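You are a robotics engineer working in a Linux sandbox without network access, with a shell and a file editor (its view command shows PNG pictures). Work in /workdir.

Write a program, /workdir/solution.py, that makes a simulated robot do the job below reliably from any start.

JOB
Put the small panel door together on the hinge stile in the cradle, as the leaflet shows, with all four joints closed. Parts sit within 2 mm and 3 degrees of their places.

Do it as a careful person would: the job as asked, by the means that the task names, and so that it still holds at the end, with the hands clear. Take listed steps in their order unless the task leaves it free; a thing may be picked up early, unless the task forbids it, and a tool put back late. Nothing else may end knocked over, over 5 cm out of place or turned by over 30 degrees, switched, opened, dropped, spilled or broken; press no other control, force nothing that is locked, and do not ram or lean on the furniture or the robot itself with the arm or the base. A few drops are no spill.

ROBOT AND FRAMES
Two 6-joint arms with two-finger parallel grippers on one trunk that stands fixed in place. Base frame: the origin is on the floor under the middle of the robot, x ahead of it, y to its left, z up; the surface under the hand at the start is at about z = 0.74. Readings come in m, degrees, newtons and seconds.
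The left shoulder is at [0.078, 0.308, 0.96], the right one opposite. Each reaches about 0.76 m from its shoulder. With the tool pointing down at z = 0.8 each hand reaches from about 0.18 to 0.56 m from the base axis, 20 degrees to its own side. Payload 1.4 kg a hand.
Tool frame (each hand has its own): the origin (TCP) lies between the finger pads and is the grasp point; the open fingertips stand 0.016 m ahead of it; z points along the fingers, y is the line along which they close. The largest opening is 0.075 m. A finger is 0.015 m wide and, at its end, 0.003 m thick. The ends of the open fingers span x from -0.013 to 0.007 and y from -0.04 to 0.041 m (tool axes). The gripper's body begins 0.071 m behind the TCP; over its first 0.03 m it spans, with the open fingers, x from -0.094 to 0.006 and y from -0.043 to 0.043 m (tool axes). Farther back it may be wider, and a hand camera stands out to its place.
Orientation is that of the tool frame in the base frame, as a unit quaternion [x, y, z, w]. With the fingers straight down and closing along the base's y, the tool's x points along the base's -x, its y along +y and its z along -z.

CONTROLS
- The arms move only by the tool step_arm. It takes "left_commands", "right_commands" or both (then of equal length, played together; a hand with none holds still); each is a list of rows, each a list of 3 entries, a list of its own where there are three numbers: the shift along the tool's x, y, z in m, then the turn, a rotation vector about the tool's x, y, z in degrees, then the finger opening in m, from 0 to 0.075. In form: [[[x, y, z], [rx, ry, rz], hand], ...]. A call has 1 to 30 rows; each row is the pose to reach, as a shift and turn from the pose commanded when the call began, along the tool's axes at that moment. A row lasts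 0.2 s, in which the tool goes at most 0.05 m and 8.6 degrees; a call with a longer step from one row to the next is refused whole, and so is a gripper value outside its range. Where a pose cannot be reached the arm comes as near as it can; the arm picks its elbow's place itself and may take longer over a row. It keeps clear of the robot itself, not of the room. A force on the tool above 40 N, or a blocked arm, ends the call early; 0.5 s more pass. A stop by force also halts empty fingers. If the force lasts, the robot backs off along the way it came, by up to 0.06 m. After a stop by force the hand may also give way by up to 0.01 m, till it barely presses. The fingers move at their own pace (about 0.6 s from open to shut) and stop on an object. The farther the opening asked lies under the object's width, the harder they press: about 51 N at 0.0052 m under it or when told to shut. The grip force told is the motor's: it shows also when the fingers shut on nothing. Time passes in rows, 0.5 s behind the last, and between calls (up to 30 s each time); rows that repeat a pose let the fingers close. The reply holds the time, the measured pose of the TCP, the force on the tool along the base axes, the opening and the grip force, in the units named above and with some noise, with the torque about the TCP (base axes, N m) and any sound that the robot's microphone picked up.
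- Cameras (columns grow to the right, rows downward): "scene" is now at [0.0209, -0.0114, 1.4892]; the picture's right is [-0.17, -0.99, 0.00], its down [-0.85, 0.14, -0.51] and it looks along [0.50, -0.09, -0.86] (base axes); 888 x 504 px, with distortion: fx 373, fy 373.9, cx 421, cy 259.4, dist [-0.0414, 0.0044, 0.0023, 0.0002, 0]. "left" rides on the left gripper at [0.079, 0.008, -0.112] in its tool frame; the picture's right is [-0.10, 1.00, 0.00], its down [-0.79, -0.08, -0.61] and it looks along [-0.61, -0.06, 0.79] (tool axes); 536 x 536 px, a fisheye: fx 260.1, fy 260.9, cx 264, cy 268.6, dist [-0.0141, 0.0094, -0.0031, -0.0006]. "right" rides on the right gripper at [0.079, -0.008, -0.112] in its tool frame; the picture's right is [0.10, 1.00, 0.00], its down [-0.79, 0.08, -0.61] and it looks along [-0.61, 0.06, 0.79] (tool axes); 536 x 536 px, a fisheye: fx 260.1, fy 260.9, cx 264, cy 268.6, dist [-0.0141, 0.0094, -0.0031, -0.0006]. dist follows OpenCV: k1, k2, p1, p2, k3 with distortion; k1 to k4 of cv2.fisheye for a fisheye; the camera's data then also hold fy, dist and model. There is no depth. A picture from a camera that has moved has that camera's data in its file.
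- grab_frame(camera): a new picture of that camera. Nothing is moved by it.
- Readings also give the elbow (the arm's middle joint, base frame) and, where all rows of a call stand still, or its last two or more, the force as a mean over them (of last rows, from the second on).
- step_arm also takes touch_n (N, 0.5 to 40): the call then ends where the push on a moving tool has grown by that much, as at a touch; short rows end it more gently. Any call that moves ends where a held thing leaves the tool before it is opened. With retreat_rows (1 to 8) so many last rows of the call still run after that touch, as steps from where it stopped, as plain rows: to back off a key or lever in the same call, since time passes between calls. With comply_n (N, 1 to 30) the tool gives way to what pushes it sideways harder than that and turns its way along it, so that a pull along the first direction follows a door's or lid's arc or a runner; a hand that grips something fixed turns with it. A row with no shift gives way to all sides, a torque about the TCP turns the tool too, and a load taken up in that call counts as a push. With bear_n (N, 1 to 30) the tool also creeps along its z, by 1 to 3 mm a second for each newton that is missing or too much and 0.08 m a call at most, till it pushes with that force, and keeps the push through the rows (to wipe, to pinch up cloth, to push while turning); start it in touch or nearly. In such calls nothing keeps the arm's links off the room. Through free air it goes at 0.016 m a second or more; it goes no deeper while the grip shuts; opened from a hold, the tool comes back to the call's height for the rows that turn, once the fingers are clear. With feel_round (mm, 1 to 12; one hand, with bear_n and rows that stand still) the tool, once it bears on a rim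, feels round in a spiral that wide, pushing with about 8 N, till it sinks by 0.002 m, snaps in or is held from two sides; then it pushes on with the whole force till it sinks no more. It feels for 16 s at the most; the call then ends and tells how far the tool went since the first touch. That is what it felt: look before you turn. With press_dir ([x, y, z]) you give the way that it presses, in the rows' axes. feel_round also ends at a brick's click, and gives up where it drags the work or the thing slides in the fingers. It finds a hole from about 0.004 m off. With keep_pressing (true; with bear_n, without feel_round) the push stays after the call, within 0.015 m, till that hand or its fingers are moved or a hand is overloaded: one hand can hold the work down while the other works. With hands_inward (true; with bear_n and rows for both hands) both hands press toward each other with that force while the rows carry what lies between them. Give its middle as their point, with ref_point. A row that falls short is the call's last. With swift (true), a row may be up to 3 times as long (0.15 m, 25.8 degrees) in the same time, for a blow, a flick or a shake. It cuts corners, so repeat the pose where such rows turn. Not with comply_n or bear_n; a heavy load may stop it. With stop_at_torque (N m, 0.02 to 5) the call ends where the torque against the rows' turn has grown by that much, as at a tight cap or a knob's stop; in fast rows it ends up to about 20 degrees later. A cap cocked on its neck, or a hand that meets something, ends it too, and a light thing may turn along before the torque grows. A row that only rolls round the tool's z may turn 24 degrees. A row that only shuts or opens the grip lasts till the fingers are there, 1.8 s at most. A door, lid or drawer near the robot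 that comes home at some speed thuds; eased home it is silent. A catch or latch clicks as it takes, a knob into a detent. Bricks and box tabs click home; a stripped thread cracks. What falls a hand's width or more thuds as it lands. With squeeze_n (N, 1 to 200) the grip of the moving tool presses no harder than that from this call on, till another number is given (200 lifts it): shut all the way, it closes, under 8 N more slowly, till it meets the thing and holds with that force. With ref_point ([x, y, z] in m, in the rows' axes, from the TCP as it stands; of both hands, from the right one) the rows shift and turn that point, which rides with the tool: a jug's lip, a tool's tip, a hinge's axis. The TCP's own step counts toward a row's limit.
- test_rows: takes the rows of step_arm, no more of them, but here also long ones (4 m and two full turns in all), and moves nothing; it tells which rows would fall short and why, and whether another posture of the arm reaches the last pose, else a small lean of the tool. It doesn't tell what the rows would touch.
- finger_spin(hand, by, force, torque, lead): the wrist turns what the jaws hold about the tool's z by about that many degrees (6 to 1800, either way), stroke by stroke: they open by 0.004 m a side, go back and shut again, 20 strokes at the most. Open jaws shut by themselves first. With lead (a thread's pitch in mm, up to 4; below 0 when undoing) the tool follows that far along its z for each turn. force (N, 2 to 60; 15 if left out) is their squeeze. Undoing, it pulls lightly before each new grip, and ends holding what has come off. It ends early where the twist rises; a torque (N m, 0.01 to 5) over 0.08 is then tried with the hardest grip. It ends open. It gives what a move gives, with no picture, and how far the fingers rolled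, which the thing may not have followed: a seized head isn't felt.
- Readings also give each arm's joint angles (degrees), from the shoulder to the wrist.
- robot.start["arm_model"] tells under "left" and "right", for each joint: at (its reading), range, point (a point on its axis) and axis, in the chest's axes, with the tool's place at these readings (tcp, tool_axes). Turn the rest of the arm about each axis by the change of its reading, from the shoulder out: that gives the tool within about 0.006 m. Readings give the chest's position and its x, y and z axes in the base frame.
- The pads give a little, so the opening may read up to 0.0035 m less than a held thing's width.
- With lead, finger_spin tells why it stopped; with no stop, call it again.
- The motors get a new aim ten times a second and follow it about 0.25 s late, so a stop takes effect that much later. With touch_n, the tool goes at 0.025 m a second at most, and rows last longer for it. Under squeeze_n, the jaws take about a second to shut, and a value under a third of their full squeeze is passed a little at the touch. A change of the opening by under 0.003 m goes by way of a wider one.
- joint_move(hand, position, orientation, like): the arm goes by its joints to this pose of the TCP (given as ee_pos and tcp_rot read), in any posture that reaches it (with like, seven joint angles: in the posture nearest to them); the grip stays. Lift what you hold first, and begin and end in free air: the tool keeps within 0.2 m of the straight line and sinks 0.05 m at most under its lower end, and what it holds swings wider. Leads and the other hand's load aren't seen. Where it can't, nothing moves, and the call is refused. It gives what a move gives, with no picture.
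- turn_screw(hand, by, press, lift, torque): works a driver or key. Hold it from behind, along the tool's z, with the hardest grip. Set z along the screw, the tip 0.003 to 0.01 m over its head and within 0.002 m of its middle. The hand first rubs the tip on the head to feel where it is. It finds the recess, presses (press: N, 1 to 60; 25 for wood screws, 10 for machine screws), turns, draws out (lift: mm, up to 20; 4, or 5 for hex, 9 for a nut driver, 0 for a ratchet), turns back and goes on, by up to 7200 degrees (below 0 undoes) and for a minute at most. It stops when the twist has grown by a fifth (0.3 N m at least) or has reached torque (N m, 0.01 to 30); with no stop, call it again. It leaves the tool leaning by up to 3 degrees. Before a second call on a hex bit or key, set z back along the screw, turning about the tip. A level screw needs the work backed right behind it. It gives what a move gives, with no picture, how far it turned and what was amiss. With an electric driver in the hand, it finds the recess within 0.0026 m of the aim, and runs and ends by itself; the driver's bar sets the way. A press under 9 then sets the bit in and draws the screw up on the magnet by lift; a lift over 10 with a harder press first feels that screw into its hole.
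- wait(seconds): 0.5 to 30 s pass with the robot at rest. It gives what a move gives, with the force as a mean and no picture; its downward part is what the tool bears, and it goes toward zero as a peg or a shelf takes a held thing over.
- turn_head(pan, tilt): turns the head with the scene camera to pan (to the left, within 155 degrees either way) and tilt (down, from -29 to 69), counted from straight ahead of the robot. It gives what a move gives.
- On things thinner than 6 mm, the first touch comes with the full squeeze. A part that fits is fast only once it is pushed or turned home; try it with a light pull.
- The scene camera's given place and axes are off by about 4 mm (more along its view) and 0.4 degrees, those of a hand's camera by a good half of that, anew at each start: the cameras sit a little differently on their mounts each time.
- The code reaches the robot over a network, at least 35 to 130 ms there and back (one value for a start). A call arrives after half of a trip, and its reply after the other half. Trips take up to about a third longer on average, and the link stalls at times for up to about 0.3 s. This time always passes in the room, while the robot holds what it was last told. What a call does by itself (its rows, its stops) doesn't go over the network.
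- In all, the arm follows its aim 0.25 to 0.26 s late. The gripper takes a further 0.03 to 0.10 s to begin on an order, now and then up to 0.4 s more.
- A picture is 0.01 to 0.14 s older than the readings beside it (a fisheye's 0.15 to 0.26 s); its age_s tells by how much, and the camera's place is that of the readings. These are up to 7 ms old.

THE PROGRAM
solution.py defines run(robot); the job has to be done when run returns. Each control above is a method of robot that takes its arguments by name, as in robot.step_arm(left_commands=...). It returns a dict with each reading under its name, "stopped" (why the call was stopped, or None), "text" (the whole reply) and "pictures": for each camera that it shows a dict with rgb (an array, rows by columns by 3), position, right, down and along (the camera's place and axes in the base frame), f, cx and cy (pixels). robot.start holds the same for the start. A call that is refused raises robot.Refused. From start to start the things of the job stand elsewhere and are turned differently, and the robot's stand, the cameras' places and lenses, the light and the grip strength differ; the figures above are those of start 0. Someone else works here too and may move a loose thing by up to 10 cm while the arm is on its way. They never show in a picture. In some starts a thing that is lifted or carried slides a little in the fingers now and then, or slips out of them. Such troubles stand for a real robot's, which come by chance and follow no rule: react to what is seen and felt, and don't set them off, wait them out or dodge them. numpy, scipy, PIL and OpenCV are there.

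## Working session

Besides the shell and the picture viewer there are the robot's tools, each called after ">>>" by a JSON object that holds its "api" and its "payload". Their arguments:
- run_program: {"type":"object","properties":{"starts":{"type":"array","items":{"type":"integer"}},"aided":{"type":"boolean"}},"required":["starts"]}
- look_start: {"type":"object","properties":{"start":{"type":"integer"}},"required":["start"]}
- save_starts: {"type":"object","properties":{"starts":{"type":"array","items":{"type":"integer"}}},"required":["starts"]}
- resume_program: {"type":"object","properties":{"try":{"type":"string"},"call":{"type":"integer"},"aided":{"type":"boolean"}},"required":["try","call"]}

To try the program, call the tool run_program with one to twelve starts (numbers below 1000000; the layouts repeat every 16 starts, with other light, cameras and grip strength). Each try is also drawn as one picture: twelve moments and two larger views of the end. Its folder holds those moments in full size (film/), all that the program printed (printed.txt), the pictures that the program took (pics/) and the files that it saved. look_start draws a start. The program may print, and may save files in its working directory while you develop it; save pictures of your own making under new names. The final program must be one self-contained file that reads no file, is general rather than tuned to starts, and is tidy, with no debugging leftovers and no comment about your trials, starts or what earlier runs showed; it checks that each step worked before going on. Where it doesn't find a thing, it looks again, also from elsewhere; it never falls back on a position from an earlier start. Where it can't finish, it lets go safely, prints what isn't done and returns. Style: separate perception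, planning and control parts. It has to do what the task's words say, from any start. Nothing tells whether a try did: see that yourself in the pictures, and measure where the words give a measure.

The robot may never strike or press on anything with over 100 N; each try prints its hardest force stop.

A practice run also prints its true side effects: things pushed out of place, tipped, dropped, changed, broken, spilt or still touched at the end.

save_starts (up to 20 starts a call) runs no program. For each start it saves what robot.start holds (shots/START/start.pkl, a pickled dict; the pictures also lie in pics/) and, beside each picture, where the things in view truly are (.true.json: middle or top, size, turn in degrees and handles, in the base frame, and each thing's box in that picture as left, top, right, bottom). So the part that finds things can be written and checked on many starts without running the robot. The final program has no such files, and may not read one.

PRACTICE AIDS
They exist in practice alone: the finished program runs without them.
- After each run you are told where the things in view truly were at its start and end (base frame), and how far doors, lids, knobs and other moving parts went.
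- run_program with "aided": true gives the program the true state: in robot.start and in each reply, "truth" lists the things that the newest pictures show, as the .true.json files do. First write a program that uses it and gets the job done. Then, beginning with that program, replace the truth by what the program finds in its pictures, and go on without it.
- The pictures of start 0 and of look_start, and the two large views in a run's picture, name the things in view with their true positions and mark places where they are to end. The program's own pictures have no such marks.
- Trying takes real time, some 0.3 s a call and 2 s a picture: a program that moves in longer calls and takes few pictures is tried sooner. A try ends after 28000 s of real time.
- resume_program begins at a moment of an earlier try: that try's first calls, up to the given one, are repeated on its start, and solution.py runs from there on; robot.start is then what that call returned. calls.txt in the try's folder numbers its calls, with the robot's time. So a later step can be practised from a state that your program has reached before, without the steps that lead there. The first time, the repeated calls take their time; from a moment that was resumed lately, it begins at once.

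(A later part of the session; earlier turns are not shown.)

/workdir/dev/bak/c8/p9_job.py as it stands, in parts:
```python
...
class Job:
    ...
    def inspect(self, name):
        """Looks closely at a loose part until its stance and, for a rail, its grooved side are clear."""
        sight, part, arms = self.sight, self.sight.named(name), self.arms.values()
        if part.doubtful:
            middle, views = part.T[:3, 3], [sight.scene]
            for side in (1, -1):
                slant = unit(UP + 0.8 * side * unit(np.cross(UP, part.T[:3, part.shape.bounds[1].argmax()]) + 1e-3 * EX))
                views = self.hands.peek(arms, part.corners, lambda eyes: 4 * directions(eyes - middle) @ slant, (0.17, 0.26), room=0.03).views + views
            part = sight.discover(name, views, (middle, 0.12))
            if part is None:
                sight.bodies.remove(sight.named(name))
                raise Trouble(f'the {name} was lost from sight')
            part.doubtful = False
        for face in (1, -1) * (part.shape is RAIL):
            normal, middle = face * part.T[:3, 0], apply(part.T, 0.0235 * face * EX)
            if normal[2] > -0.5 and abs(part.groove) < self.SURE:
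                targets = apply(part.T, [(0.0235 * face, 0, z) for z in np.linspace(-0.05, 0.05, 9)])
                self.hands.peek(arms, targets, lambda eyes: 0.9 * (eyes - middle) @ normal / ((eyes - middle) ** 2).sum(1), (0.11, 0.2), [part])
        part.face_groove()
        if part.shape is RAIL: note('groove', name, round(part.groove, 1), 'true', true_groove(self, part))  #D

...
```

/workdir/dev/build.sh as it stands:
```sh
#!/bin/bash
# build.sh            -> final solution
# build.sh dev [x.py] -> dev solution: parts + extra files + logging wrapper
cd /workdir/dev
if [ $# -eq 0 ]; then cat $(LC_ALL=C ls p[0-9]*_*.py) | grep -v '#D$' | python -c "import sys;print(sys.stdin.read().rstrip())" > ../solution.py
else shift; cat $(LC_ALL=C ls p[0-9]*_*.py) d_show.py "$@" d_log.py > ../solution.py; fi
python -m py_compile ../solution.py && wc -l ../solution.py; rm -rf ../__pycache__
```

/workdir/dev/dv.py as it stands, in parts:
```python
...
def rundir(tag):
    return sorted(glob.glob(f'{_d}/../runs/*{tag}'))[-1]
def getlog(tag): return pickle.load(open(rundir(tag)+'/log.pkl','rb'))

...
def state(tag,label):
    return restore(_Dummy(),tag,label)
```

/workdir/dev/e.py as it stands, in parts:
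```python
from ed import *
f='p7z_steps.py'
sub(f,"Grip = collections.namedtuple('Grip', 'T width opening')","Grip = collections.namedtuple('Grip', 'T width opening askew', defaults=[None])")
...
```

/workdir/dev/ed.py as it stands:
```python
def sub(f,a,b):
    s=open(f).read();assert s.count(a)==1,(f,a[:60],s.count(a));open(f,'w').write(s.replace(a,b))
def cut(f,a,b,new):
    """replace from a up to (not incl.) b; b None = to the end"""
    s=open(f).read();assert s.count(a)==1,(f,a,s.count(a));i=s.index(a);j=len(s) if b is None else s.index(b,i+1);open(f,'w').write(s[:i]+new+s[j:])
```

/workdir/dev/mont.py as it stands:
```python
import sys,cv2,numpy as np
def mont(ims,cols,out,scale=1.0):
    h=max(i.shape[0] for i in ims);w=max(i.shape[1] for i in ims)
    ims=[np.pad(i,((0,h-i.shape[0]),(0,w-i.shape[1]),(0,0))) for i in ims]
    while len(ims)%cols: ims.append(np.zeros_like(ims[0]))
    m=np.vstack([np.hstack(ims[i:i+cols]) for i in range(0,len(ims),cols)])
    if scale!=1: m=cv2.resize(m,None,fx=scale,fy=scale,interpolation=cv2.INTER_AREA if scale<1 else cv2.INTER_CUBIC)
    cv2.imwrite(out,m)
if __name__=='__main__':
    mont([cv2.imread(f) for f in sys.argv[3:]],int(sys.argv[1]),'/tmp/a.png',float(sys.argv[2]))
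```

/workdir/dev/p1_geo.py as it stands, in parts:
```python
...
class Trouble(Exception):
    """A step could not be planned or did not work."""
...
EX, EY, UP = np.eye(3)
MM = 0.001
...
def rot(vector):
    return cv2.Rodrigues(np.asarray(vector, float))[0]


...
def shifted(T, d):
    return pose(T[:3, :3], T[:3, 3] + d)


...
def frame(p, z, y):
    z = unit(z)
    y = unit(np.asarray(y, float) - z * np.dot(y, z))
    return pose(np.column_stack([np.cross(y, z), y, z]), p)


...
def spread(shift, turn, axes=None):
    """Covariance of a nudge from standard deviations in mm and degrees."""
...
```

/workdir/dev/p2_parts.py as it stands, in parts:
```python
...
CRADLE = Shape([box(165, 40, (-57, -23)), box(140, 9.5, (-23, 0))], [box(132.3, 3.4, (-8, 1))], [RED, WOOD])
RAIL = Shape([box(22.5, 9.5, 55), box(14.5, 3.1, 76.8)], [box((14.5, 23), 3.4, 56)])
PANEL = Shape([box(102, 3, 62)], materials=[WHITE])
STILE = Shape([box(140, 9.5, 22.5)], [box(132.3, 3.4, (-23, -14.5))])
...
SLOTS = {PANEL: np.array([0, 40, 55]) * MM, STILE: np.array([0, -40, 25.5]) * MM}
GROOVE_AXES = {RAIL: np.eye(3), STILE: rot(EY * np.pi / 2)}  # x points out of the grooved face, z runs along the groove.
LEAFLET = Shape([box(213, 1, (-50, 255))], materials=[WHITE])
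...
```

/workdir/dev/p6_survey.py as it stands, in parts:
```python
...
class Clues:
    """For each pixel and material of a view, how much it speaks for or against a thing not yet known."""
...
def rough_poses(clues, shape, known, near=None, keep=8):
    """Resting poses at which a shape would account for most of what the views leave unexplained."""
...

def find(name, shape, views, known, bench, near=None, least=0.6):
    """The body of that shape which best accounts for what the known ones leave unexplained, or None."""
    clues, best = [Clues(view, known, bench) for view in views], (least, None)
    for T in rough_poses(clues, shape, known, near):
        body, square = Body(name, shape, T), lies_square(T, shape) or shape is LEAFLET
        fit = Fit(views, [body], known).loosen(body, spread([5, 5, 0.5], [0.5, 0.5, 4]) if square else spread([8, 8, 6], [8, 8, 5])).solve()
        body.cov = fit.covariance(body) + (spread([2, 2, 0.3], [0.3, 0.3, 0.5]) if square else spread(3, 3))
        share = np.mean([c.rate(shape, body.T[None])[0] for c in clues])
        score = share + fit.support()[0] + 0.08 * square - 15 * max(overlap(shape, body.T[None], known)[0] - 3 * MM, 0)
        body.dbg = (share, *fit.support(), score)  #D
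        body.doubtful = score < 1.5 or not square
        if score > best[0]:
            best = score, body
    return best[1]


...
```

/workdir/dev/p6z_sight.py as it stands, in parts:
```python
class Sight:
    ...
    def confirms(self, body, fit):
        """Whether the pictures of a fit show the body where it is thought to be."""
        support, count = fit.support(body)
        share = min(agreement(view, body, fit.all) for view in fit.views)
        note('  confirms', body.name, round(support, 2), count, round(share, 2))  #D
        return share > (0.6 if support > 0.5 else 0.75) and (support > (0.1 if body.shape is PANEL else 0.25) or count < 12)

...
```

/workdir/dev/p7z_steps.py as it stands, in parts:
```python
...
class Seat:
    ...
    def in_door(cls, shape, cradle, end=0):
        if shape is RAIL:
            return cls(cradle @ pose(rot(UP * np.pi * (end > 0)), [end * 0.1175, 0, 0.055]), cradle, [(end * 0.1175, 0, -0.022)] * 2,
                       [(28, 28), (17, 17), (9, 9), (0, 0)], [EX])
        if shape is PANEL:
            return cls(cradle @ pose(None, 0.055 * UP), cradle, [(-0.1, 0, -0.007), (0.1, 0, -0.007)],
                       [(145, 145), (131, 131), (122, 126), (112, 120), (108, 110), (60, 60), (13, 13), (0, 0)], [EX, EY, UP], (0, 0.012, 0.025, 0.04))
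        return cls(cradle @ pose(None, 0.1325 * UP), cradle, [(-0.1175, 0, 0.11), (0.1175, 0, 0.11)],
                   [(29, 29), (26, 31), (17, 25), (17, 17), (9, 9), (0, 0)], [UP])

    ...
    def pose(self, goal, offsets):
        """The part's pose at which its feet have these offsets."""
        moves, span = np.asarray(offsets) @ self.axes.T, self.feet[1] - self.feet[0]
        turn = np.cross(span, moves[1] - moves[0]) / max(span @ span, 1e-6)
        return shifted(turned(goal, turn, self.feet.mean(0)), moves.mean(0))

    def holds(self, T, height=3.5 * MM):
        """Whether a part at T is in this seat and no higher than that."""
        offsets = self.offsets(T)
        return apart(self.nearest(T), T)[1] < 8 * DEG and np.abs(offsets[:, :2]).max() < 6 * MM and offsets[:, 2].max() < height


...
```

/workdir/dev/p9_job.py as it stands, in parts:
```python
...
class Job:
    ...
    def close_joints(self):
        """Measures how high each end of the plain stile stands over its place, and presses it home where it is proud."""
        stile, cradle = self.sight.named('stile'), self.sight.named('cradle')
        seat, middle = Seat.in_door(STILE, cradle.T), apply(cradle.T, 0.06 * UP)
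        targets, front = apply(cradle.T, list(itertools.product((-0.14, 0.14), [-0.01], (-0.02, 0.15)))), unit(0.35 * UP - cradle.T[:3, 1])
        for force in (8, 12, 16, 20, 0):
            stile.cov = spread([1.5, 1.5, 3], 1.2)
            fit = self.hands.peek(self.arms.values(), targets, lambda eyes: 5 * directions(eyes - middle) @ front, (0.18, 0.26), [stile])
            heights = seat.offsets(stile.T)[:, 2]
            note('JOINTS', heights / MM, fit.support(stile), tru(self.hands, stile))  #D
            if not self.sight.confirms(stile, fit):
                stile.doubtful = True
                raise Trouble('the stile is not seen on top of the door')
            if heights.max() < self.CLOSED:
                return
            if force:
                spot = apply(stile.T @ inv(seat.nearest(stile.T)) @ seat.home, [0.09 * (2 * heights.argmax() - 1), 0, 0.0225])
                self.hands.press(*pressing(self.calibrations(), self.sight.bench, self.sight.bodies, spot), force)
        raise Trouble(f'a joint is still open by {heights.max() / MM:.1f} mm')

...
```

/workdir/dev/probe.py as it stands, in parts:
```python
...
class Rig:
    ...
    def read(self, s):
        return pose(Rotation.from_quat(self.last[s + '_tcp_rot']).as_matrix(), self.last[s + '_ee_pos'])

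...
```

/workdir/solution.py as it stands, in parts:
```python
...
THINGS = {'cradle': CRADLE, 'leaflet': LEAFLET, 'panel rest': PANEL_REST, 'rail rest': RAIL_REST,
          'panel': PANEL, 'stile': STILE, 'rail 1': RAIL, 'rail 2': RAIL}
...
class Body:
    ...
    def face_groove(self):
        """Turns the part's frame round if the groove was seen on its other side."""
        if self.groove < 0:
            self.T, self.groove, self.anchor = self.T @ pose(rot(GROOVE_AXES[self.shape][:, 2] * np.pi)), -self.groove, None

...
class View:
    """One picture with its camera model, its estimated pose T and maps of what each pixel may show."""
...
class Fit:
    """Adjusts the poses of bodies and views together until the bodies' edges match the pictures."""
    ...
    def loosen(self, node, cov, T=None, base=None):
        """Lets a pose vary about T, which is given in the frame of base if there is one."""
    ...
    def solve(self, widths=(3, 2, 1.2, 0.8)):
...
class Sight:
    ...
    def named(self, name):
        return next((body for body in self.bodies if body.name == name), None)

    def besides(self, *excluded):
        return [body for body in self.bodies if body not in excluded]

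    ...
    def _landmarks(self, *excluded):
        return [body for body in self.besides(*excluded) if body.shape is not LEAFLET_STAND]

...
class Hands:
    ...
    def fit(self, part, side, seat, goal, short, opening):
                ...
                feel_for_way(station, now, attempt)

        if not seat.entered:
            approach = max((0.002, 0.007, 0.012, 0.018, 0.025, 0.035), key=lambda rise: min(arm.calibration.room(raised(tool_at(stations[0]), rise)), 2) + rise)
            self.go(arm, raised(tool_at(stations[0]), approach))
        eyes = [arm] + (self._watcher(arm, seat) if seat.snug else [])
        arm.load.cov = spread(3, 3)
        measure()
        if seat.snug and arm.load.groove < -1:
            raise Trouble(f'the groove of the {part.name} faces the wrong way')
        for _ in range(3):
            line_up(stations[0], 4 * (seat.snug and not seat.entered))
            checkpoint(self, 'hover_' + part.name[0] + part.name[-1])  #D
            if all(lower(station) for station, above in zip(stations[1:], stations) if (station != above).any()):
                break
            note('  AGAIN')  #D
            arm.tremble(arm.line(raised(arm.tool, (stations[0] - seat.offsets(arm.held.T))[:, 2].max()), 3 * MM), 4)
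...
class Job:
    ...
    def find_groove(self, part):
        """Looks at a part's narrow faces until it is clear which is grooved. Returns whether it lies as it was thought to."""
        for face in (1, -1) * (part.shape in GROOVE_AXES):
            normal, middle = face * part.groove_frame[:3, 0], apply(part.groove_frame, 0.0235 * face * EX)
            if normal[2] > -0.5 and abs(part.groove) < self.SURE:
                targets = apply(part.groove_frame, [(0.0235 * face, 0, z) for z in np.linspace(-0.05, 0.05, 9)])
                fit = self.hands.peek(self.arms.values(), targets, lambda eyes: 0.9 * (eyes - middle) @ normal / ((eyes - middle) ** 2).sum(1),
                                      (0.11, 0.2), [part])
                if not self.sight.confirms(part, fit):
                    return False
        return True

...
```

View /tmp/a.jpg

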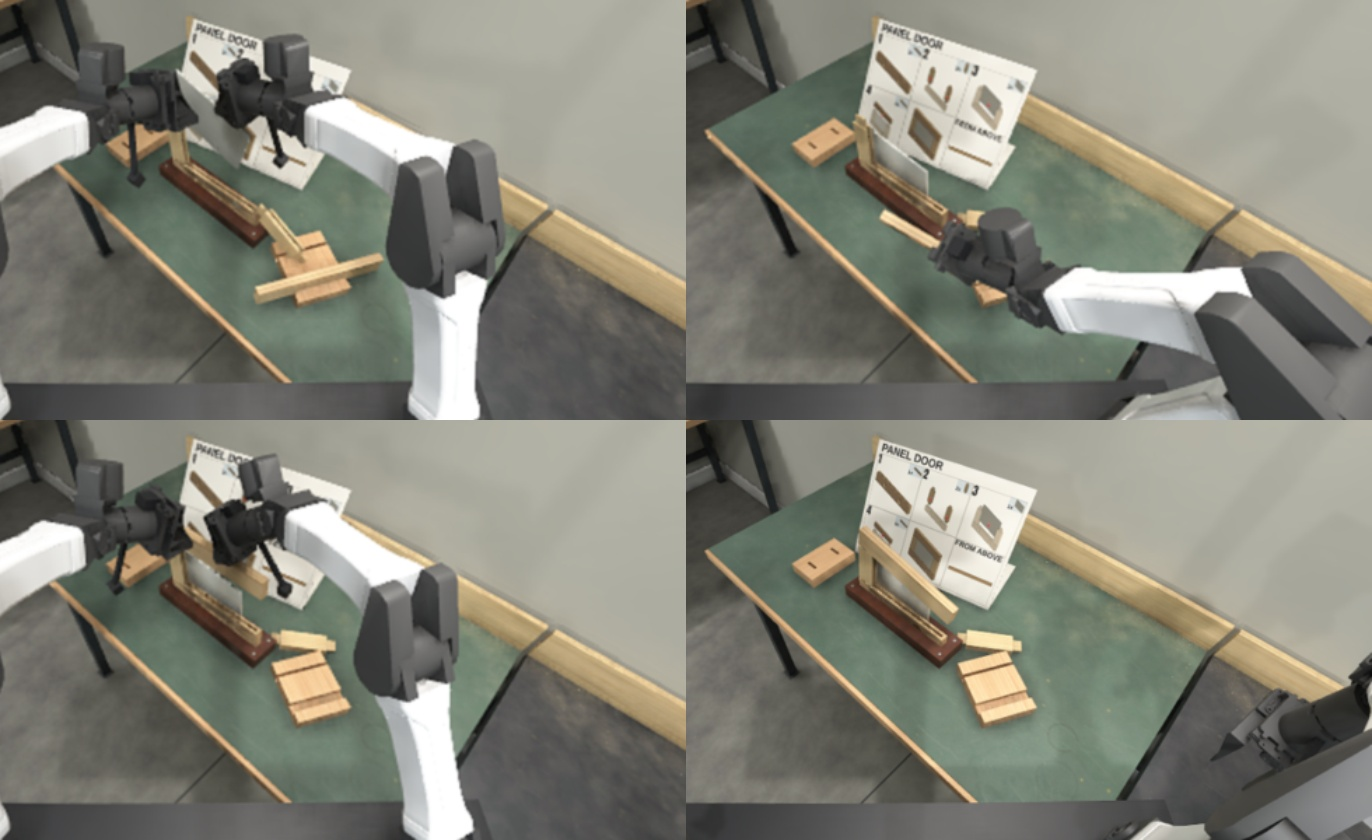

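```bash
cd /workdir/dev; cat replay.py; cat d_log.py; sed -n 30,60p dv.py
```

```text
"""replay.py TAG : runs ../solution.py (dev build) on a logged try; stops where the calls differ"""
import sys,pickle,glob,os,shutil,numpy as np
class End(BaseException): pass
class Replay:
    class Refused(Exception): pass
    def __init__(s,tag,upto=10**9):
        s.log=pickle.load(open(sorted(glob.glob(f'/workdir/runs/*{tag}'))[-1]+'/log.pkl','rb'));s.start=s.log[0][2];s.i=0;s.upto=upto
        s.out='/tmp/rp';shutil.rmtree(s.out,ignore_errors=True);os.makedirs(s.out)
    def __getattr__(s,n):
        def g(**k):
            s.i+=1
            if s.i>=min(len(s.log),s.upto): raise End('end')
            m,kw,r=s.log[s.i]
            if m!=n or kw.get('camera')!=k.get('camera'): raise End(f'diverged at {s.i}: {n} vs {m}')
            if 'refused' in r: raise s.Refused(r['refused'])
            return r
        return g
def replay(tag,upto=10**9):
    G={};exec(compile(open('/workdir/solution.py').read(),'/workdir/solution.py','exec'),G)
    try: G['run'](Replay(tag,upto))
    except End as e: print(e)
    return G
if __name__=='__main__': replay(sys.argv[1],*map(int,sys.argv[2:]))

import pickle as _pickle, traceback as _tb, time as _time
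np.set_printoptions(precision=1,suppress=True,linewidth=170)
class _Logged:
    def __init__(s,r):
        s._r=r;s.start=r.start;s.Refused=r.Refused;s.log=[('start',{},r.start)]
    def __getattr__(s,n):
        f=getattr(s._r,n)
        def g(**k):
            try: r=f(**k)
            except s.Refused as e:
                s.log.append((n,k,{'refused':str(e)}));note('REFUSED',n,str(e)[:200]);raise
            s.log.append((n,k,r))
            if r.get('stopped'): note('STOP',str(r['stopped'])[:150])
            return r
        return g
_run=run
def run(robot):
    global _calls,_OUT
    r=_Logged(robot);t=_time.process_time();_OUT=getattr(robot,'out','.') if type(robot).__name__=='Replay' else '.';_calls=lambda:len(r.log)-1
    try: _run(r)
    except Exception as e: print('CRASH',repr(e)[:200],[(f.name,f.lineno) for f in _tb.extract_tb(e.__traceback__)][-5:])
    finally:
        if _OUT=='.': _pickle.dump(r.log,open('log.pkl','wb'))
        print('calls',len(r.log)-1,'cpu',round(_time.process_time()-t))
    planes=sorted({(k,round(p[k]*1000,2)) for p,q,n1,n2,c in shape.lines for k in range(3) if p[k]==q[k]})
    P=len(planes);H=np.eye(P)*1e4;g=np.zeros(P)
    for f in fits:
        n=6*len(f.nodes);A=np.zeros((n+P,n+P));b=np.zeros(n+P);A[:n,:n]=np.linalg.inv(f.cov)-f.seen
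        for e in f.edges:
            pts,gap,w=e.residuals(1.2);sl=e.gradient(pts);J=np.zeros((len(pts),n+P))
            for node,sg in ((e.body,1),(e.view,-1)):
                if node in f.nodes: J[:,f._columns(node)]=sg*np.hstack([sl,np.cross(pts-node.T[:3,3],sl)])
            if e.body.shape is shape:
                loc=sl@e.body.T[:3,:3]
                for j,(k,c) in enumerate(planes):
                    m=(np.abs(e.local[:,k]*1000-c)<1e-3)&(shape.along[e.index,k]==0);J[m,n+j]=loc[m,k]
            A+=(J.T*w)@J/.36;b+=(J.T*w)@gap/.36
        K=A[n:,:n]@np.linalg.inv(A[:n,:n]);H+=A[n:,n:]-K@A[:n,n:];g+=b[n:]-K@b[:n]
    for j,p in enumerate(planes):
        if p in fixed: H[j,j]+=1e12
    C=np.linalg.inv(H);d=C@g
    print('  '.join(f"{'xyz'[k]}{c:g}:{c+x*1e3:.2f}({s*1e3:.2f})" for (k,c),x,s in zip(planes,d,np.sqrt(np.diag(C)))))
def Y(yaw,p): return pose(rot(UP*yaw*DEG),p)
def truth(i):
    T={}
    for c in ['scene','left','right']:
        for t in json.load(open(f'{_d}/../shots/{i}/pics/000_{c}.true.json'))['things']: T[(t['name'],tuple(t['centre']))]=t
    B={};rails=[]
    for t in T.values():
        n,c=t['name'],np.array(t['centre'])
        if n=='hinge stile': B['cradle']=Body('cradle',CRADLE,Y(t['yaw'],[*c[:2],.797]))
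        elif n=='door rail': rails.append(t)
        else:
            k,sh={'plywood panel':('panel',PANEL),'plain stile':('stile',STILE),'rail rest':('rail rest',RAIL_REST),'panel rest':('panel rest',PANEL_REST)}[n];B[k]=Body(k,sh,Y(t['yaw'],c))
    if 'cradle' not in B: B['cradle']=Body('cradle',CRADLE,Y(-90,{3:[.55,-.01,.797],9:[.55,.04,.797]}[i]))
```

```bash
cd /workdir/dev; cat p4_vision.py
```

```text
# ======================================================================================================
# Perception: pictures, and fitting shapes to them
# ======================================================================================================

def smooth_step(x, lo, hi):
    return np.clip((x - lo) / (hi - lo), 0, 1)


def sample(image, pixels):
    """Bilinear values of an image at an array of pixel positions."""
    flat = pixels.reshape(-1, 2).astype(np.float32)
    padded = np.zeros((-(-max(len(flat), 1) // 1024) * 1024, 2), np.float32)
    padded[:len(flat)] = flat
    values = cv2.remap(image, padded.reshape(-1, 1024, 2), None, cv2.INTER_LINEAR, borderMode=cv2.BORDER_REPLICATE)
    return values.reshape(len(padded), -1)[:len(flat)].reshape(pixels.shape[:-1] + image.shape[2:])


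class View:
    """One picture with its camera model, its estimated pose T and maps of what each pixel may show."""

    def __init__(self, picture, table_tint=None):
        self.lens = picture
        along = unit(picture['along'])
        right = unit(picture['right'] - along * (along @ picture['right']))
        self.read = pose(np.column_stack([right, np.cross(along, right), along]), picture['position'])
        self.T = self.read.copy()
        rgb = picture['rgb'].astype(np.float32)
        self.size = np.array(rgb.shape[1::-1])
        self.free = np.zeros(rgb.shape[:2], np.float32)
        self.free[3:-3, 3:-3] = 1
        if picture['model'] == 'fisheye':
            self.free *= ndimage.binary_erosion(ndimage.binary_fill_holes(cv2.medianBlur(picture['rgb'], 5).max(-1) > 7), iterations=5)
        self.colour = rgb @ np.array([[.33, 1, .5], [.34, -1, .5], [.33, 0, -1]], np.float32)
        soft = np.log(cv2.GaussianBlur(rgb, (0, 0), 0.7) + 3)
        tint = np.dstack([soft[..., 0] - soft[..., 1], soft[..., 2] - soft[..., 1], soft[..., 1]])
        self.tint = self._table_tint(tint) if table_tint is None else table_tint
        self.redness, blueness, light = np.moveaxis(tint - self.tint.astype(np.float32), -1, 0)
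        ratio = -blueness / np.maximum(self.redness, 0.05)
        self.table = 1 - smooth_step(self.redness, 0.05, 0.11)
        red = smooth_step(self.redness, 0.28, 0.4) * (1 - smooth_step(ratio, 0.24, 0.36)) * (1 - smooth_step(light, 0.0, 0.3))
        wood = smooth_step(self.redness, 0.12, 0.22) * smooth_step(-blueness, 0.02, 0.08) * (1 - red)
        glare = smooth_step(rgb[..., 0], 246, 253) * smooth_step(rgb[..., 1] - rgb[..., 2], 10, 25)
        self.table *= 1 - glare
        white = (1 - self.table) * (1 - red) * (1 - wood) * smooth_step(light, -1.1, -0.6)
        self.light, self.blank = light, smooth_step(rgb[..., 0], 240, 252)
        self.maps = np.dstack([np.maximum(wood, glare), red, white]).astype(np.float32)

    def _table_tint(self, tint):
        """The colour of the green bench top, against which all other colours are judged."""
        usable = tint[(self.free > 0) & (tint[..., 2] > np.log(45))]
        green = usable[:, 0] + 0.5 * usable[:, 1]
        return np.median(usable[green < np.percentile(green, 4) + 0.03], axis=0)

    def image_of(self, points):
        """Pixels of points given in the camera's own frame."""
        lens, k = self.lens, [float(k) for k in self.lens['dist']]
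        x, y, z = np.moveaxis(points, -1, 0)
        if lens['model'] == 'fisheye':
            r = np.sqrt(x * x + y * y) + 1e-12
            t = np.minimum(np.arctan2(r, z), 1.6)
            s = t * (1 + t * t * (k[0] + t * t * (k[1] + t * t * (k[2] + t * t * k[3])))) / r
            u, v = x * s, y * s
        else:
            z = np.maximum(z, np.sqrt(x * x + y * y) / 2.2 + 1e-9)
            x, y = x / z, y / z
            r2 = x * x + y * y
            s = 1 + r2 * (k[0] + r2 * (k[1] + r2 * k[4]))
            u, v = x * s + 2 * k[2] * x * y + k[3] * (r2 + 2 * x * x), y * s + k[2] * (r2 + 2 * y * y) + 2 * k[3] * x * y
        return np.stack([lens['f'] * u + lens['cx'], lens['fy'] * v + lens['cy']], -1)

    def project(self, points):
        return self.image_of((points - self.T[:3, 3]) @ self.T[:3, :3])

    def rays(self, pixels):
        """Unit directions in the base frame through the pixels."""
        lens = self.lens
        K = np.array([[lens['f'], 0, lens['cx']], [0, lens['fy'], lens['cy']], [0, 0, 1.0]])
        undistort = cv2.fisheye.undistortPoints if lens['model'] == 'fisheye' else cv2.undistortPoints
        flat = undistort(np.asarray(pixels, float).reshape(-1, 1, 2), K, np.asarray(lens['dist'], float))[:, 0]
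        d = np.column_stack([flat, np.ones(len(flat))])
        return d / np.linalg.norm(d, axis=1, keepdims=True) @ self.T[:3, :3].T

    def on_plane(self, pixels, z):
        d = self.rays(pixels)
        return self.T[:3, 3] + d * ((z - self.T[2, 3]) / np.minimum(d[:, 2], -1e-3))[:, None]

    def paint(self, outlines, margin=0):
        """A mask of the convex outlines, which are given as pixels."""
        mask = np.zeros(self.free.shape, np.uint8)
        for pixels in outlines:
            cv2.fillConvexPoly(mask, cv2.convexHull(np.round(pixels * 16).astype(np.int32)), 1, shift=4)
        return cv2.dilate(mask, cv2.getStructuringElement(cv2.MORPH_ELLIPSE, (2 * margin + 1,) * 2))

    def cover(self, outlines, margin):
        """Marks the convex outlines, given as pixels, as hidden."""
        self.free *= 1 - self.paint(outlines, margin)

    def unhidden(self, points, bodies):
        seen = np.ones(len(points), bool)
        for body in bodies:
            seen[seen] = ~body.hides(self.T[:3, 3], points[seen])
        return seen


class Edges:
    """The edge points of one body that a view should show, and what is to be expected across each."""

    def __init__(self, view, body, bodies, spacing=4.0, masked=True):
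        self.view, self.body = view, body
        shape, R, eye = body.shape, body.T[:3, :3], view.T[:3, 3]
        points = apply(body.T, shape.points)
        sight = eye - points
        sight /= np.linalg.norm(sight, axis=1, keepdims=True)
        n1, n2 = shape.n1 @ R.T, shape.n2 @ R.T
        f1, f2 = (n1 * sight).sum(1), (n2 * sight).sum(1)
        pixels = view.project(points)
        tangent = view.project(points + 1.5 * MM * shape.along @ R.T) - pixels
        pitch = np.linalg.norm(tangent, axis=1) + 1e-6
        stride = 2 ** np.round(np.log2(np.maximum(spacing / pitch, 1))).astype(int)
        keep = (shape.order % stride == 0) & (pitch > 0.25) & np.where(shape.convex, np.maximum(f1, f2), np.minimum(f1, f2)).clip(0).astype(bool)
        if masked:
            keep &= sample(view.free, pixels) > 0.99
        keep[keep] = view.unhidden((points + 0.15 * MM * (n1 + n2))[keep], bodies)
        self.index = np.flatnonzero(keep)
        self.local, self.pixels, self.material = shape.points[keep], pixels[keep], shape.material[keep]
        self.tangent = tangent[keep] / pitch[keep, None]
        self.normal = self.tangent[:, ::-1] * [1, -1]
        points, n1, n2, convex = points[keep], n1[keep], n2[keep], shape.convex[keep]

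        def across(direction):
            return np.sign(((view.project(points + 0.1 * MM * direction) - self.pixels) * self.normal).sum(1))

        self.dark = across(shape.dark[keep] @ R.T) * shape.dark[keep].any(1)
        outline = ~convex | (np.minimum(f1, f2)[keep] <= 0.03)
        self.outward = across(np.where(convex[:, None], n1 + n2, -n1)) * outline * (self.dark == 0)
        self.grazing = np.minimum(np.abs(f1), np.abs(f2))[keep]

    def __len__(self):
        return len(self.local)

    def measure(self, reach):
        """Finds, within reach pixels across each edge point, the strongest steps of colour."""
        view = self.view
        offsets = np.arange(-reach - 2, reach + 2.01, 0.5)
        across = self.pixels[:, None] + offsets[:, None] * self.normal[:, None]
        strip = across[:, :, None] + np.array([-1.4, 0, 1.4])[:, None] * self.tangent[:, None, None]
        colour = sample(view.colour, strip).mean(2)
        step = colour[:, 3:-1] - colour[:, 1:-3] + 0.6 * (colour[:, 4:] - colour[:, :-4])
        size = np.sqrt((step ** 2) @ np.array([1, 2.5, 1.5], np.float32))
        peak = (size[:, 1:-1] > size[:, :-2]) & (size[:, 1:-1] >= size[:, 2:])
        bend = np.minimum(size[:, :-2] - 2 * size[:, 1:-1] + size[:, 2:], -1e-6)
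        place = offsets[3:-3] + 0.25 * np.clip((size[:, :-2] - size[:, 2:]) / bend, -1, 1)
        contrast = size[:, 1:-1] / (colour[:, 3:-3, 0] + 30)
        strength = contrast ** 2 / (contrast ** 2 + 0.2 ** 2)
        kind = np.take_along_axis(sample(view.maps, across), self.material[:, None, None], 2)[..., 0]
        leaving = (kind[:, :-6] - kind[:, 6:]) * self.outward[:, None]
        leaving = np.where(self.material[:, None] == WHITE, np.maximum(leaving, 0), leaving)
        inner = np.where(self.outward[:, None] > 0, kind[:, :-6], kind[:, 6:])
        factor = np.where(self.outward[:, None] != 0, np.clip(0.15 + 0.35 * inner + 0.5 * leaving, 0.02, 1),
                          0.1 + 0.4 * np.minimum(kind[:, :-6], kind[:, 6:]))
        darker = -step[:, 1:-1, 0] * self.dark[:, None]
        factor = np.where(self.dark[:, None] != 0, np.where(darker > 0, 0.9, 0.02), factor)
        self.strength = strength * factor * peak * (sample(view.free, across[:, 3:-3]) > 0.99)
        best = np.argsort(-self.strength, axis=1)[:, :4]
        self.strength, self.place = np.take_along_axis(self.strength, best, 1), np.take_along_axis(place, best, 1)

    def residuals(self, width):
        """Distance to the likeliest step across each point, and how far it can be trusted."""
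        points = apply(self.body.T, self.local)
        gap = self.place - ((self.view.project(points) - self.pixels) * self.normal).sum(1)[:, None]
        weight = self.strength * np.exp(-0.5 * (gap / width) ** 2)
        best = weight.argmax(1)[:, None]
        return points, np.take_along_axis(gap, best, 1)[:, 0], np.take_along_axis(weight, best, 1)[:, 0]

    def gradient(self, points):
        """Pixels across the edge per metre that a point moves along the base axes."""
        here = self.view.project(points)
        return np.stack([((self.view.project(points + 1e-5 * e) - here) * self.normal).sum(1) for e in np.eye(3)], 1) / 1e-5

    def support(self):
        """Mean agreement of the outline and the slot rims with the picture, from 0 to 1."""
        telling = (self.outward != 0) | (self.dark != 0)
        return float(self.residuals(0.8)[2][telling].mean()) if telling.any() else 0.0


class Fit:
    """Adjusts the poses of bodies and views together until the bodies' edges match the pictures."""

    def __init__(self, views, bodies, others=()):
        self.views, self.bodies, self.all = list(views), list(bodies), list(bodies) + list(others)
        self.nodes, self.priors, self.edges = [], [], []

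    def loosen(self, node, cov, T=None, base=None):
        """Lets a pose vary about T, which is given in the frame of base if there is one."""
        if node not in self.nodes:
            self.nodes.append(node)
        if T is None:
            T = node.T.copy() if base is None else inv(base.T) @ node.T
        self.priors.append((node, base, T, np.linalg.inv(cov)))
        return self

    def _columns(self, node):
        start = 6 * self.nodes.index(node)
        return slice(start, start + 6)

    def _step(self, width):
        n = 6 * len(self.nodes)
        H, g = np.zeros((n, n)), np.zeros(n)
        for edges in self.edges:
            points, gap, weight = edges.residuals(width)
            slope = edges.gradient(points)
            J = np.zeros((len(points), n))
            for node, sign in ((edges.body, 1), (edges.view, -1)):
                if node in self.nodes:
                    J[:, self._columns(node)] = sign * np.hstack([slope, np.cross(points - node.T[:3, 3], slope)])
            weighted = J.T * weight / max(width, 0.8) ** 2
            H += weighted @ J
            g += weighted @ gap
        self.seen = H.copy()
        self.strain = 0.0
        for node, base, T, information in self.priors:
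            error = difference(T if base is None else base.T @ T, node.T)
            J = np.zeros((6, n))
            J[:, self._columns(node)] = np.eye(6)
            if base in self.nodes:
                lever = skew(node.T[:3, 3] - base.T[:3, 3])
                J[:, self._columns(base)] = -np.block([[np.eye(3), -lever], [np.zeros((3, 3)), np.eye(3)]])
            H += J.T @ information @ J
            g += J.T @ information @ error
            self.strain += error @ information @ error
        self.cov = np.linalg.inv(H)
        for node, d in zip(self.nodes, (self.cov @ g).reshape(-1, 6)):
            node.T = nudged(node.T, d)

    def solve(self, widths=(3, 2, 1.2, 0.8)):
        for width in widths:
            self.edges = [e for v in self.views for b in self.bodies if len(e := Edges(v, b, self.all))]
            for edges in self.edges:
                edges.measure(np.ceil(2.5 * width))
            for _ in range(4):
                self._step(width)
        return self

    def support(self, body=None, view=None):
        """Agreement with the pictures, from 0 to 1, and the number of edge points it rests on."""
        chosen = [e for e in self.edges if body in (None, e.body) and view in (None, e.view)]
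        counts = [np.count_nonzero((e.outward != 0) | (e.dark != 0)) for e in chosen]
        return sum(e.support() * n for e, n in zip(chosen, counts)) / max(sum(counts), 1), sum(counts)

    def worth(self):
        """How much of the pictures is explained, less what that strains the expectations."""
        support, count = self.support()
        return support * count - 0.3 * self.strain

    def weakest(self, body):
        """The least agreement with any picture that shows enough of the body; the panel's pale edges count for more."""
        supports = [support for support, count in (self.support(body, view) for view in self.views) if count > 25]
        return float(min(supports, default=1.0)) * (1.6 if body.shape is PANEL else 1)

    def covariance(self, node):
        return self.cov[self._columns(node), self._columns(node)]


def search(node, cov, views, bodies, others=(), keep=3, seed=0):
    """Coarse poses for one view or one body, drawn from cov, at which the bodies' colours match the pictures best."""
    random, origin = np.random.default_rng(seed), node.T[:3, 3]
    root, sets = np.linalg.cholesky(cov), []
    for view, body in itertools.product(views, bodies):
        edges = Edges(view, body, [*bodies, *others], spacing=7.0, masked=False)
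        rim = edges.outward != 0
        if rim.any():
            sets.append((view, apply(body.T, edges.local[rim]), (edges.normal * edges.outward[:, None])[rim], edges.material[rim]))
    if not sets:
        return [node.T.copy()]
    blurred = {}

    def score(draws, blur):
        d = draws @ root.T
        moves = np.tile(np.eye(4), (len(d), 1, 1))
        moves[:, :3, :3] = Rotation.from_rotvec(d[:, 3:]).as_matrix()
        moves[:, :3, 3] = origin + d[:, :3] - moves[:, :3, :3] @ origin
        if node in views:
            moves = np.linalg.inv(moves)
        total = -0.15 * (draws ** 2).sum(1)
        for view, points, outward, material in sets:
            pixels = view.image_of(place(inv(view.T) @ moves, points).astype(np.float32))
            if (view, blur) not in blurred:
                blurred[view, blur] = cv2.GaussianBlur(np.dstack([(view.maps - 0.4) * view.free[..., None], view.light]), (0, 0), blur)
            inner, outer = (sample(blurred[view, blur], pixels + np.float32(s * blur * outward)) for s in (-1.2, 1.2))
            fits = (inner - 0.8 * outer)[:, np.arange(len(points)), material]
            if (material == WHITE).all():
                fits = np.maximum(fits, inner[..., WHITE] * 1.8 * np.tanh(6 * np.abs(inner - outer)[..., 3]) * sample(view.free, pixels))
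            total = total + fits.sum(1)
        return total

    draws = np.vstack([np.zeros(6), random.normal(size=(900, 6)) * random.uniform(0.4, 1.3, (900, 1))])
    for blur, scale, survivors in ((5.0, 0.35, 16), (3.0, 0.2, 12), (3.0, 0.1, 10), (1.6, 0.06, 10), (1.6, 0.03, 10)):
        best = draws[np.argsort(-score(draws, blur))[:survivors]]
        draws = np.vstack([best, np.repeat(best, 25, 0) + scale * random.normal(size=(25 * survivors, 6))])
    found = []
    for draw in draws[np.argsort(-score(draws, 1.6))[:60]]:
        if len(found) < keep and all(np.linalg.norm(draw - other) > 0.3 for other in found):
            found.append(draw)
    return [nudged(node.T, root @ draw) for draw in found]


def align(node, cov, views, bodies, others, mean=None):
    """Moves a view or a body to the best fit that starts from its own pose or a searched one. Returns that fit's worth."""
    def fitted(start):
        node.T = start
        fit = Fit(views, bodies, others).loosen(node, cov, expected if mean is None else mean).solve((3, 1.5))
        return fit.worth(), node.T, fit.support()[0]

    expected = node.T
    trials = [fitted(expected)]
    if trials[0][2] < 0.5 or np.trace(cov[:3, :3]) > (9 * MM) ** 2:
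        node.T = expected
        trials += [fitted(start) for start in search(node, cov, views, bodies, others, keep=2)]
    worth, node.T, _ = max(trials, key=lambda trial: trial[0])
    return worth
```

```bash
cd /workdir/dev; PYTHONPATH=. python - <<'E'
from ed import *
sub('p2_parts.py',"GROOVE_AXES = {",'''HOMES = {RAIL: [pose(None, [-0.1175, 0, 0.055]), pose(rot(UP * np.pi), [0.1175, 0, 0.055])],
         PANEL: [pose(None, 0.055 * UP)], STILE: [pose(None, 0.1325 * UP)]}  # Places in the door, in the cradle's frame.
GROOVE_AXES = {''')
sub('p7z_steps.py','''        if shape is RAIL:
            return cls(cradle @ pose(rot(UP * np.pi * (end > 0)), [end * 0.1175, 0, 0.055]), cradle, [(end * 0.1175, 0, -0.022)] * 2,
                       [(28, 28), (17, 17), (9, 9), (0, 0)], [EX])
        if shape is PANEL:
            return cls(cradle @ pose(None, 0.055 * UP), cradle, [''','''        home = cradle @ HOMES[shape][end > 0]
        if shape is RAIL:
            return cls(home, cradle, [(end * 0.1175, 0, -0.022)] * 2, [(28, 28), (17, 17), (9, 9), (0, 0)], [EX])
        if shape is PANEL:
            return cls(home, cradle, [''')
sub('p7z_steps.py','''        return cls(cradle @ pose(None, 0.1325 * UP), cradle, [(-0.1175, 0, 0.11), (0.1175, 0, 0.11)],
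                   [(29''','''        return cls(home, cradle, [(-0.1175, 0, 0.11), (0.1175, 0, 0.11)], [(29''')
sub('p6_survey.py','''def find(name, shape, views, known, bench, near=None, least=0.6):
    """The body of that shape which best accounts for what the known ones leave unexplained, or None."""
    clues, best = [Clues(view, known, bench) for view in views], (least, None)
    for T in rough_poses(clues, shape, known, near):
''','''def find(name, shape, views, known, bench, near=None, least=0.6):
    """The body of that shape, on the bench or in the door, which best accounts for what the known ones leave unexplained, or None."""
    clues, best = [Clues(view, known, bench) for view in views], (least, None)
    in_door = [shifted(cradle.T @ home, proud * UP) for cradle in known if cradle.shape is CRADLE for home in HOMES.get(shape, ()) for proud in (0, 0.015)]
    for T in rough_poses(clues, shape, known, near) + in_door:
''')
sub('p9_job.py','''            stile.cov = spread([1.5, 1.5, 3], 1.2)
''','''            stile.cov = spread([8, 4, 12], [4, 7, 3], cradle.T) if stile.doubtful else spread([1.5, 1.5, 3], 1.2)
''')
sub('p9_job.py','''            if not self.sight.confirms(stile, fit):
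                stile.doubtful = True
                raise Trouble('the stile is not seen on top of the door')
''','''            stile.doubtful = not self.sight.confirms(stile, fit)
            if stile.doubtful or not seat.holds(stile.T, seat.top - 8 * MM):
                raise Trouble('the stile is not seen in its place on top of the door')
''')
E
grep -n "def spread" -A8 p1_geo.py; grep -n "def state" -A12 dv.py; grep -n "def getlog" -A4 dv.py; ls ../runs/023_start75 | grep state
```

```text
108:def spread(shift, turn, axes=None):
109-    """Covariance of a nudge from standard deviations in mm and degrees."""
110-    cov = np.diag(np.concatenate([np.ones(3) * shift * MM, np.ones(3) * turn * DEG]) ** 2)
111-    if axes is None:
112-        return cov
113-    Q = np.kron(np.eye(2), axes[:3, :3])
114-    return Q @ cov @ Q.T
115-
116-
69:def state(tag,label):
70-    return restore(_Dummy(),tag,label)
65:def getlog(tag): return pickle.load(open(rundir(tag)+'/log.pkl','rb'))
66-
67-class _Dummy:
68-    Refused=type('Refused',(Exception,),{})
69-def state(tag,label):
state_done135.pkl
state_done178.pkl
state_done260.pkl
state_done319.pkl
state_done70.pkl
state_hover_pl.pkl
state_hover_r1.pkl
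state_hover_r2.pkl
state_hover_se.pkl
```

```bash
cd /workdir/dev; ./build.sh dev; python - <<'E'
s=open('/workdir/solution.py').read()
s=s.replace("(1, -1) * (part.shape in GROOVE_AXES)","(1, -1) * (part.shape is RAIL)").replace("        if self.groove < 0:","        if self.groove < 0 and self.shape is RAIL:").replace("if seat.snug and arm.load.groove < -1:","if seat.snug and arm.load.groove < -1 and part.shape is RAIL:")
open('/tmp/sol_rp.py','w').write(s)
r=open('replay.py').read().replace("open('/workdir/solution.py')","open('/tmp/sol_rp.py')");open('/tmp/replay2.py','w').write(r)
E
(OMP_NUM_THREADS=1 nohup python /tmp/replay2.py 023_start88 865 > /tmp/rp.txt 2>&1 &) ; cat > doortest.py <<'E'
from dv import *
for tag in sys.argv[1:]:
    lab=max((f[f.rfind('state_')+6:-4] for f in glob.glob(rundir(tag)+'/state_done*')),key=lambda s:int(s[4:]))
    job=state(tag,lab);L=getlog(tag);s=job.sight
    p=[r['pictures']['scene'] for n,k,r in L if n=='grab_frame' and 'scene' in r.get('pictures',{})][-1]
    del L
    v=View(p,s.tints['scene']);v.T=s.scene.T;v.arm=None;Fit([v],s._landmarks()).loosen(v,spread(4,.4)).solve()
    for n in ('rail 1','rail 2','panel','stile'):
        old=s.named(n);b=find(n,THINGS[n],[v],s.besides(old),s.bench)
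        print(tag,n,b and (np.round(b.dbg,2),(b.T[:3,3]-old.T[:3,3])*1e3))
E
OMP_NUM_THREADS=1 python doortest.py 023_start75 023_start76 023_start77 023_start78
```

```text
2537 ../solution.py
023_start75 rail 1 (array([0.44, 0.88, 8.  , 1.41]), array([ 47.62, -18.7 , -35.73]))
023_start75 rail 2 (array([0.42, 0.83, 9.  , 1.33]), array([ 52.15,   8.6 , -35.12]))
023_start75 panel (array([ 0.56,  0.72, 31.  ,  1.19]), array([-1.35,  1.08, 14.67]))
023_start75 stile (array([ 0.88,  0.56, 27.  ,  1.52]), array([ 164.21,  -17.09, -167.42]))
023_start76 rail 1 (array([0.43, 0.78, 7.  , 1.16]), array([ 92.94, -33.91, -80.43]))
023_start76 rail 2 (array([ 0.47,  0.6 , 43.  ,  1.16]), array([ 114.68,   18.45, -102.88]))
023_start76 panel (array([ 0.92,  0.33, 14.  ,  1.28]), array([  87.61,   -1.2 , -109.  ]))
023_start76 stile (array([ 0.46,  0.53, 31.  ,  0.99]), array([ 155.01,   22.85, -143.39]))
023_start77 rail 1 (array([0.39, 0.88, 9.  , 1.31]), array([ 48.64,  -9.14, -35.14]))
023_start77 rail 2 (array([0.41, 0.9 , 8.  , 1.37]), array([ 47.51,  20.29, -35.9 ]))
023_start77 panel (array([ 0.85,  0.51, 36.  ,  1.16]), array([ 16.5 ,   1.19, -77.44]))
023_start77 stile (array([ 0.64,  0.53, 32.  ,  1.17]), array([ 141.61,  -28.22, -157.99]))
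023_start78 rail 1 (array([0.38, 0.86, 8.  , 1.33]), array([ 49.1 ,  -4.86, -35.29]))
023_start78 rail 2 (array([0.4 , 0.88, 9.  , 1.37]), array([ 51.77,  27.01, -35.09]))
023_start78 panel (array([ 0.87,  0.29, 15.  ,  1.19]), array([  62.98,   10.58, -109.  ]))
023_start78 stile (array([ 0.77,  0.52, 30.  ,  1.29]), array([ 141.99,  -14.28, -156.57]))
```

```bash
cd /workdir/dev; cat > doortest.py <<'E'
from dv import *
import dv
for tag in sys.argv[1:]:
    L=getlog(tag);S=[(i,r['pictures']['scene']) for i,(n,k,r) in enumerate(L) if n=='grab_frame' and 'scene' in r.get('pictures',{})];del L
    labs=sorted(int(f[f.rfind('state_done')+10:-4]) for f in glob.glob(rundir(tag)+'/state_done*'))
    for lab in (labs[0],labs[-3],labs[-2],labs[-1]):
        job=state(tag,f'done{lab}');s=job.sight;p=next(p for i,p in S if i>lab);C=s.named('cradle').T
        v=View(p,s.tints['scene']);v.T=s.scene.T;v.arm=None;Fit([v],s._landmarks()).loosen(v,spread(4,.4)).solve();o=''
        for n in ('rail 1','rail 2','panel','stile'):
            old=s.named(n);rp=dv.rough_poses;dv.rough_poses=lambda *a:[]
            b=find(n,THINGS[n],[v],s.besides(old),s.bench,least=-9);dv.rough_poses=rp
            seated=any(np.linalg.norm((C@h)[:3,3]-old.T[:3,3])<.01 for h in HOMES[old.shape])
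            o+=f"  {n[0]}{n[-1]}{'*' if seated else ' '} {b.dbg[0]:5.2f} {b.dbg[1]:.2f}/{b.dbg[2]:<3d} ={b.dbg[3]:5.2f}"
        print(tag[-2:],o)
E
OMP_NUM_THREADS=1 python doortest.py 023_start75 023_start76 023_start77 023_start78 023_start80; cat ../runs/02[3]*/notes.txt ../runs/019*/notes.txt | grep stock | grep -oE "(rail [12]|panel|stile):[0-9.]+" | sort -t: -k2 -n | awk -F: '$2<0.86 && $2>0.4' | tr '\n' ' '
```

```text
75   r1  -0.65 0.09/61  =-0.61  r2  -0.65 0.09/61  =-0.61  pl  -1.16 0.14/90  =-1.02  se  -0.99 0.01/102 =-0.98
75   r1*  0.58 0.67/51  = 1.18  r2*  0.54 0.49/66  = 1.00  pl  -0.84 0.04/37  =-0.86  se  -0.94 0.03/90  =-0.91
75   r1*  0.53 0.59/31  = 1.04  r2*  0.54 0.48/36  = 0.94  pl*  0.81 0.90/37  = 1.63  se  -0.69 0.03/95  =-0.66
75   r1*  0.38 0.69/22  = 0.97  r2*  0.37 0.56/17  = 0.85  pl*  0.56 0.72/31  = 1.19  se*  0.70 0.50/101 = 1.20
76   r1   0.00 0.59/54  = 0.53  r2*  0.57 0.59/71  = 1.13  pl  -0.87 0.16/62  =-0.74  se  -0.18 0.09/95  =-0.09
76   r1*  0.46 0.65/52  = 1.03  r2*  0.57 0.59/72  = 1.12  pl  -0.80 0.19/53  =-0.65  se  -0.19 0.10/92  =-0.10
76   r1*  0.44 0.60/24  = 0.94  r2*  0.57 0.68/26  = 1.17  pl*  0.78 0.56/53  = 1.28  se  -0.10 0.08/87  =-0.03
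76   r1*  0.38 0.73/16  = 1.02  r2*  0.40 0.64/21  = 0.95  pl*  0.60 0.59/15  = 1.10  se*  0.44 0.54/78  = 0.98
77   r1*  0.53 0.57/58  = 1.01  r2   0.00 0.55/61  = 0.47  pl  -0.85 0.12/81  =-0.79  se  -0.26 0.04/106 =-0.23
77   r1*  0.53 0.56/62  = 1.02  r2*  0.56 0.56/55  = 1.03  pl  -0.83 0.14/73  =-0.76  se  -0.36 0.04/103 =-0.33
77   r1*  0.53 0.74/22  = 1.19  r2*  0.51 0.57/22  = 1.01  pl*  0.77 0.86/37  = 1.55  se  -0.18 0.04/91  =-0.15
77   r1*  0.33 0.60/23  = 0.84  r2*  0.36 0.65/16  = 0.92  pl*  0.52 0.58/31  = 1.00  se*  0.53 0.53/104 = 1.05
78   r1*  0.51 0.59/61  = 1.10  r2   0.00 0.59/61  = 0.50  pl  -1.00 0.14/81  =-0.92  se  -0.70 0.03/102 =-0.66
78   r1*  0.50 0.59/61  = 1.10  r2*  0.52 0.52/59  = 0.96  pl  -0.89 0.18/71  =-0.79  se  -0.81 0.04/102 =-0.77
78   r1*  0.49 0.60/48  = 1.02  r2*  0.48 0.51/25  = 0.95  pl*  0.77 0.87/35  = 1.57  se  -0.57 0.07/102 =-0.50
78   r1*  0.33 0.65/26  = 0.89  r2*  0.36 0.53/21  = 0.79  pl*  0.52 0.61/31  = 1.03  se*  0.63 0.52/94  = 1.15
80   r1  -0.62 0.11/43  =-0.59  r2  -0.62 0.11/43  =-0.59  pl  -0.82 0.00/66  =-0.89  se  -1.39 0.05/102 =-1.34
80   r1   0.00 0.59/42  = 0.52  r2*  0.53 0.58/43  = 1.04  pl  -0.82 0.11/82  =-0.78  se  -1.31 0.02/102 =-1.29
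80   r1*  0.59 0.57/51  = 1.07  r2*  0.53 0.58/43  = 1.05  pl  -0.75 0.13/73  =-0.68  se  -0.99 0.05/104 =-0.94
80   r1*  0.35 0.40/23  = 0.65  r2*  0.31 0.56/26  = 0.78  pl*  0.52 0.44/31  = 0.87  se*  0.77 0.66/102 = 1.43
panel:0.42 stile:0.56 rail 2:0.62 panel:0.67 rail 2:0.73 rail 2:0.73 rail 1:0.84 
```

```bash
cd /workdir/dev; PYTHONPATH=. python - <<'E'
from ed import *
sub('p6_survey.py','''    for T in rough_poses(clues, shape, known, near) + in_door:
''','''    for number, T in enumerate(in_door + rough_poses(clues, shape, known, near)):
''')
sub('p6_survey.py','''        body.dbg = (share''','''        if number < len(in_door):
            score = score + 0.7 if share > 0.2 else -np.inf
        body.dbg = (share''')
E
cat > doortest.py <<'E'
from dv import *
for tag in sys.argv[1:]:
    lab=max((f[f.rfind('state_')+6:-4] for f in glob.glob(rundir(tag)+'/state_done*')),key=lambda s:int(s[4:]))
    job=state(tag,lab);L=getlog(tag);s=job.sight
    p=[r['pictures']['scene'] for n,k,r in L if n=='grab_frame' and 'scene' in r.get('pictures',{})][-1]
    del L
    v=View(p,s.tints['scene']);v.T=s.scene.T;v.arm=None;Fit([v],s._landmarks()).loosen(v,spread(4,.4)).solve()
    for n in ('rail 1','rail 2','panel','stile'):
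        old=s.named(n);b=find(n,THINGS[n],[v],s.besides(old),s.bench)
        print(tag,n,b and (np.round(b.dbg,2),(b.T[:3,3]-old.T[:3,3])*1e3))
E
OMP_NUM_THREADS=1 python doortest.py 023_start75 023_start76 023_start80; cat /tmp/rp.txt; tail -2 /tmp/rp/notes.txt | cut -c1-100
```

```text
023_start75 rail 1 (array([ 0.38,  0.69, 22.  ,  1.67]), array([ 0.94, -1.23, -2.92]))
023_start75 rail 2 (array([ 0.37,  0.56, 17.  ,  1.55]), array([-0.59,  0.35,  0.13]))
023_start75 panel (array([ 0.56,  0.72, 31.  ,  1.89]), array([-1.35,  1.08, 14.67]))
023_start75 stile (array([  0.7,   0.5, 101. ,   1.9]), array([-0.82,  0.08,  1.55]))
023_start76 rail 1 (array([ 0.38,  0.73, 16.  ,  1.72]), array([ 1.09, -0.97, -1.02]))
023_start76 rail 2 (array([ 0.4 ,  0.64, 21.  ,  1.65]), array([-0.96,  0.57, -0.77]))
023_start76 panel (array([ 0.6 ,  0.59, 15.  ,  1.8 ]), array([-2.66, -0.04, 13.79]))
023_start76 stile (array([ 0.44,  0.54, 78.  ,  1.68]), array([-1.6 ,  0.3 ,  1.72]))
023_start80 rail 1 (array([ 0.35,  0.4 , 23.  ,  1.35]), array([-0.07, -1.44, -1.49]))
023_start80 rail 2 (array([ 0.31,  0.56, 26.  ,  1.48]), array([0.08, 0.78, 0.55]))
023_start80 panel (array([ 0.52,  0.44, 31.  ,  1.57]), array([-4.02, -0.43, 13.49]))
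023_start80 stile (array([  0.77,   0.66, 102.  ,   2.13]), array([-0.98,  0.71,  1.37]))
CRASH PicklingError("Can't pickle <class 'Job'>: attribute lookup Job on builtins failed") [('attempt', 2379), ('advance', 2361), ('follow', 2019), ('fit', 2156), ('checkpoint', 2462)]
calls 85 cpu 67
[85] look ['l', 'r'] ['[ 1.   0.7 -1.5  0.  -0.1 -0.1]', '[ 0.4 -0.1  0.3  0.3 -0.1  0. ]'] ce:0.64/
[85]     feet [-0.5  0.8 27.3 -0.5  0.8 27.3] tilt [ 0.1  0.  -0.1] F [ 0.  -0.6 -1.8] est-true [ 1.
```

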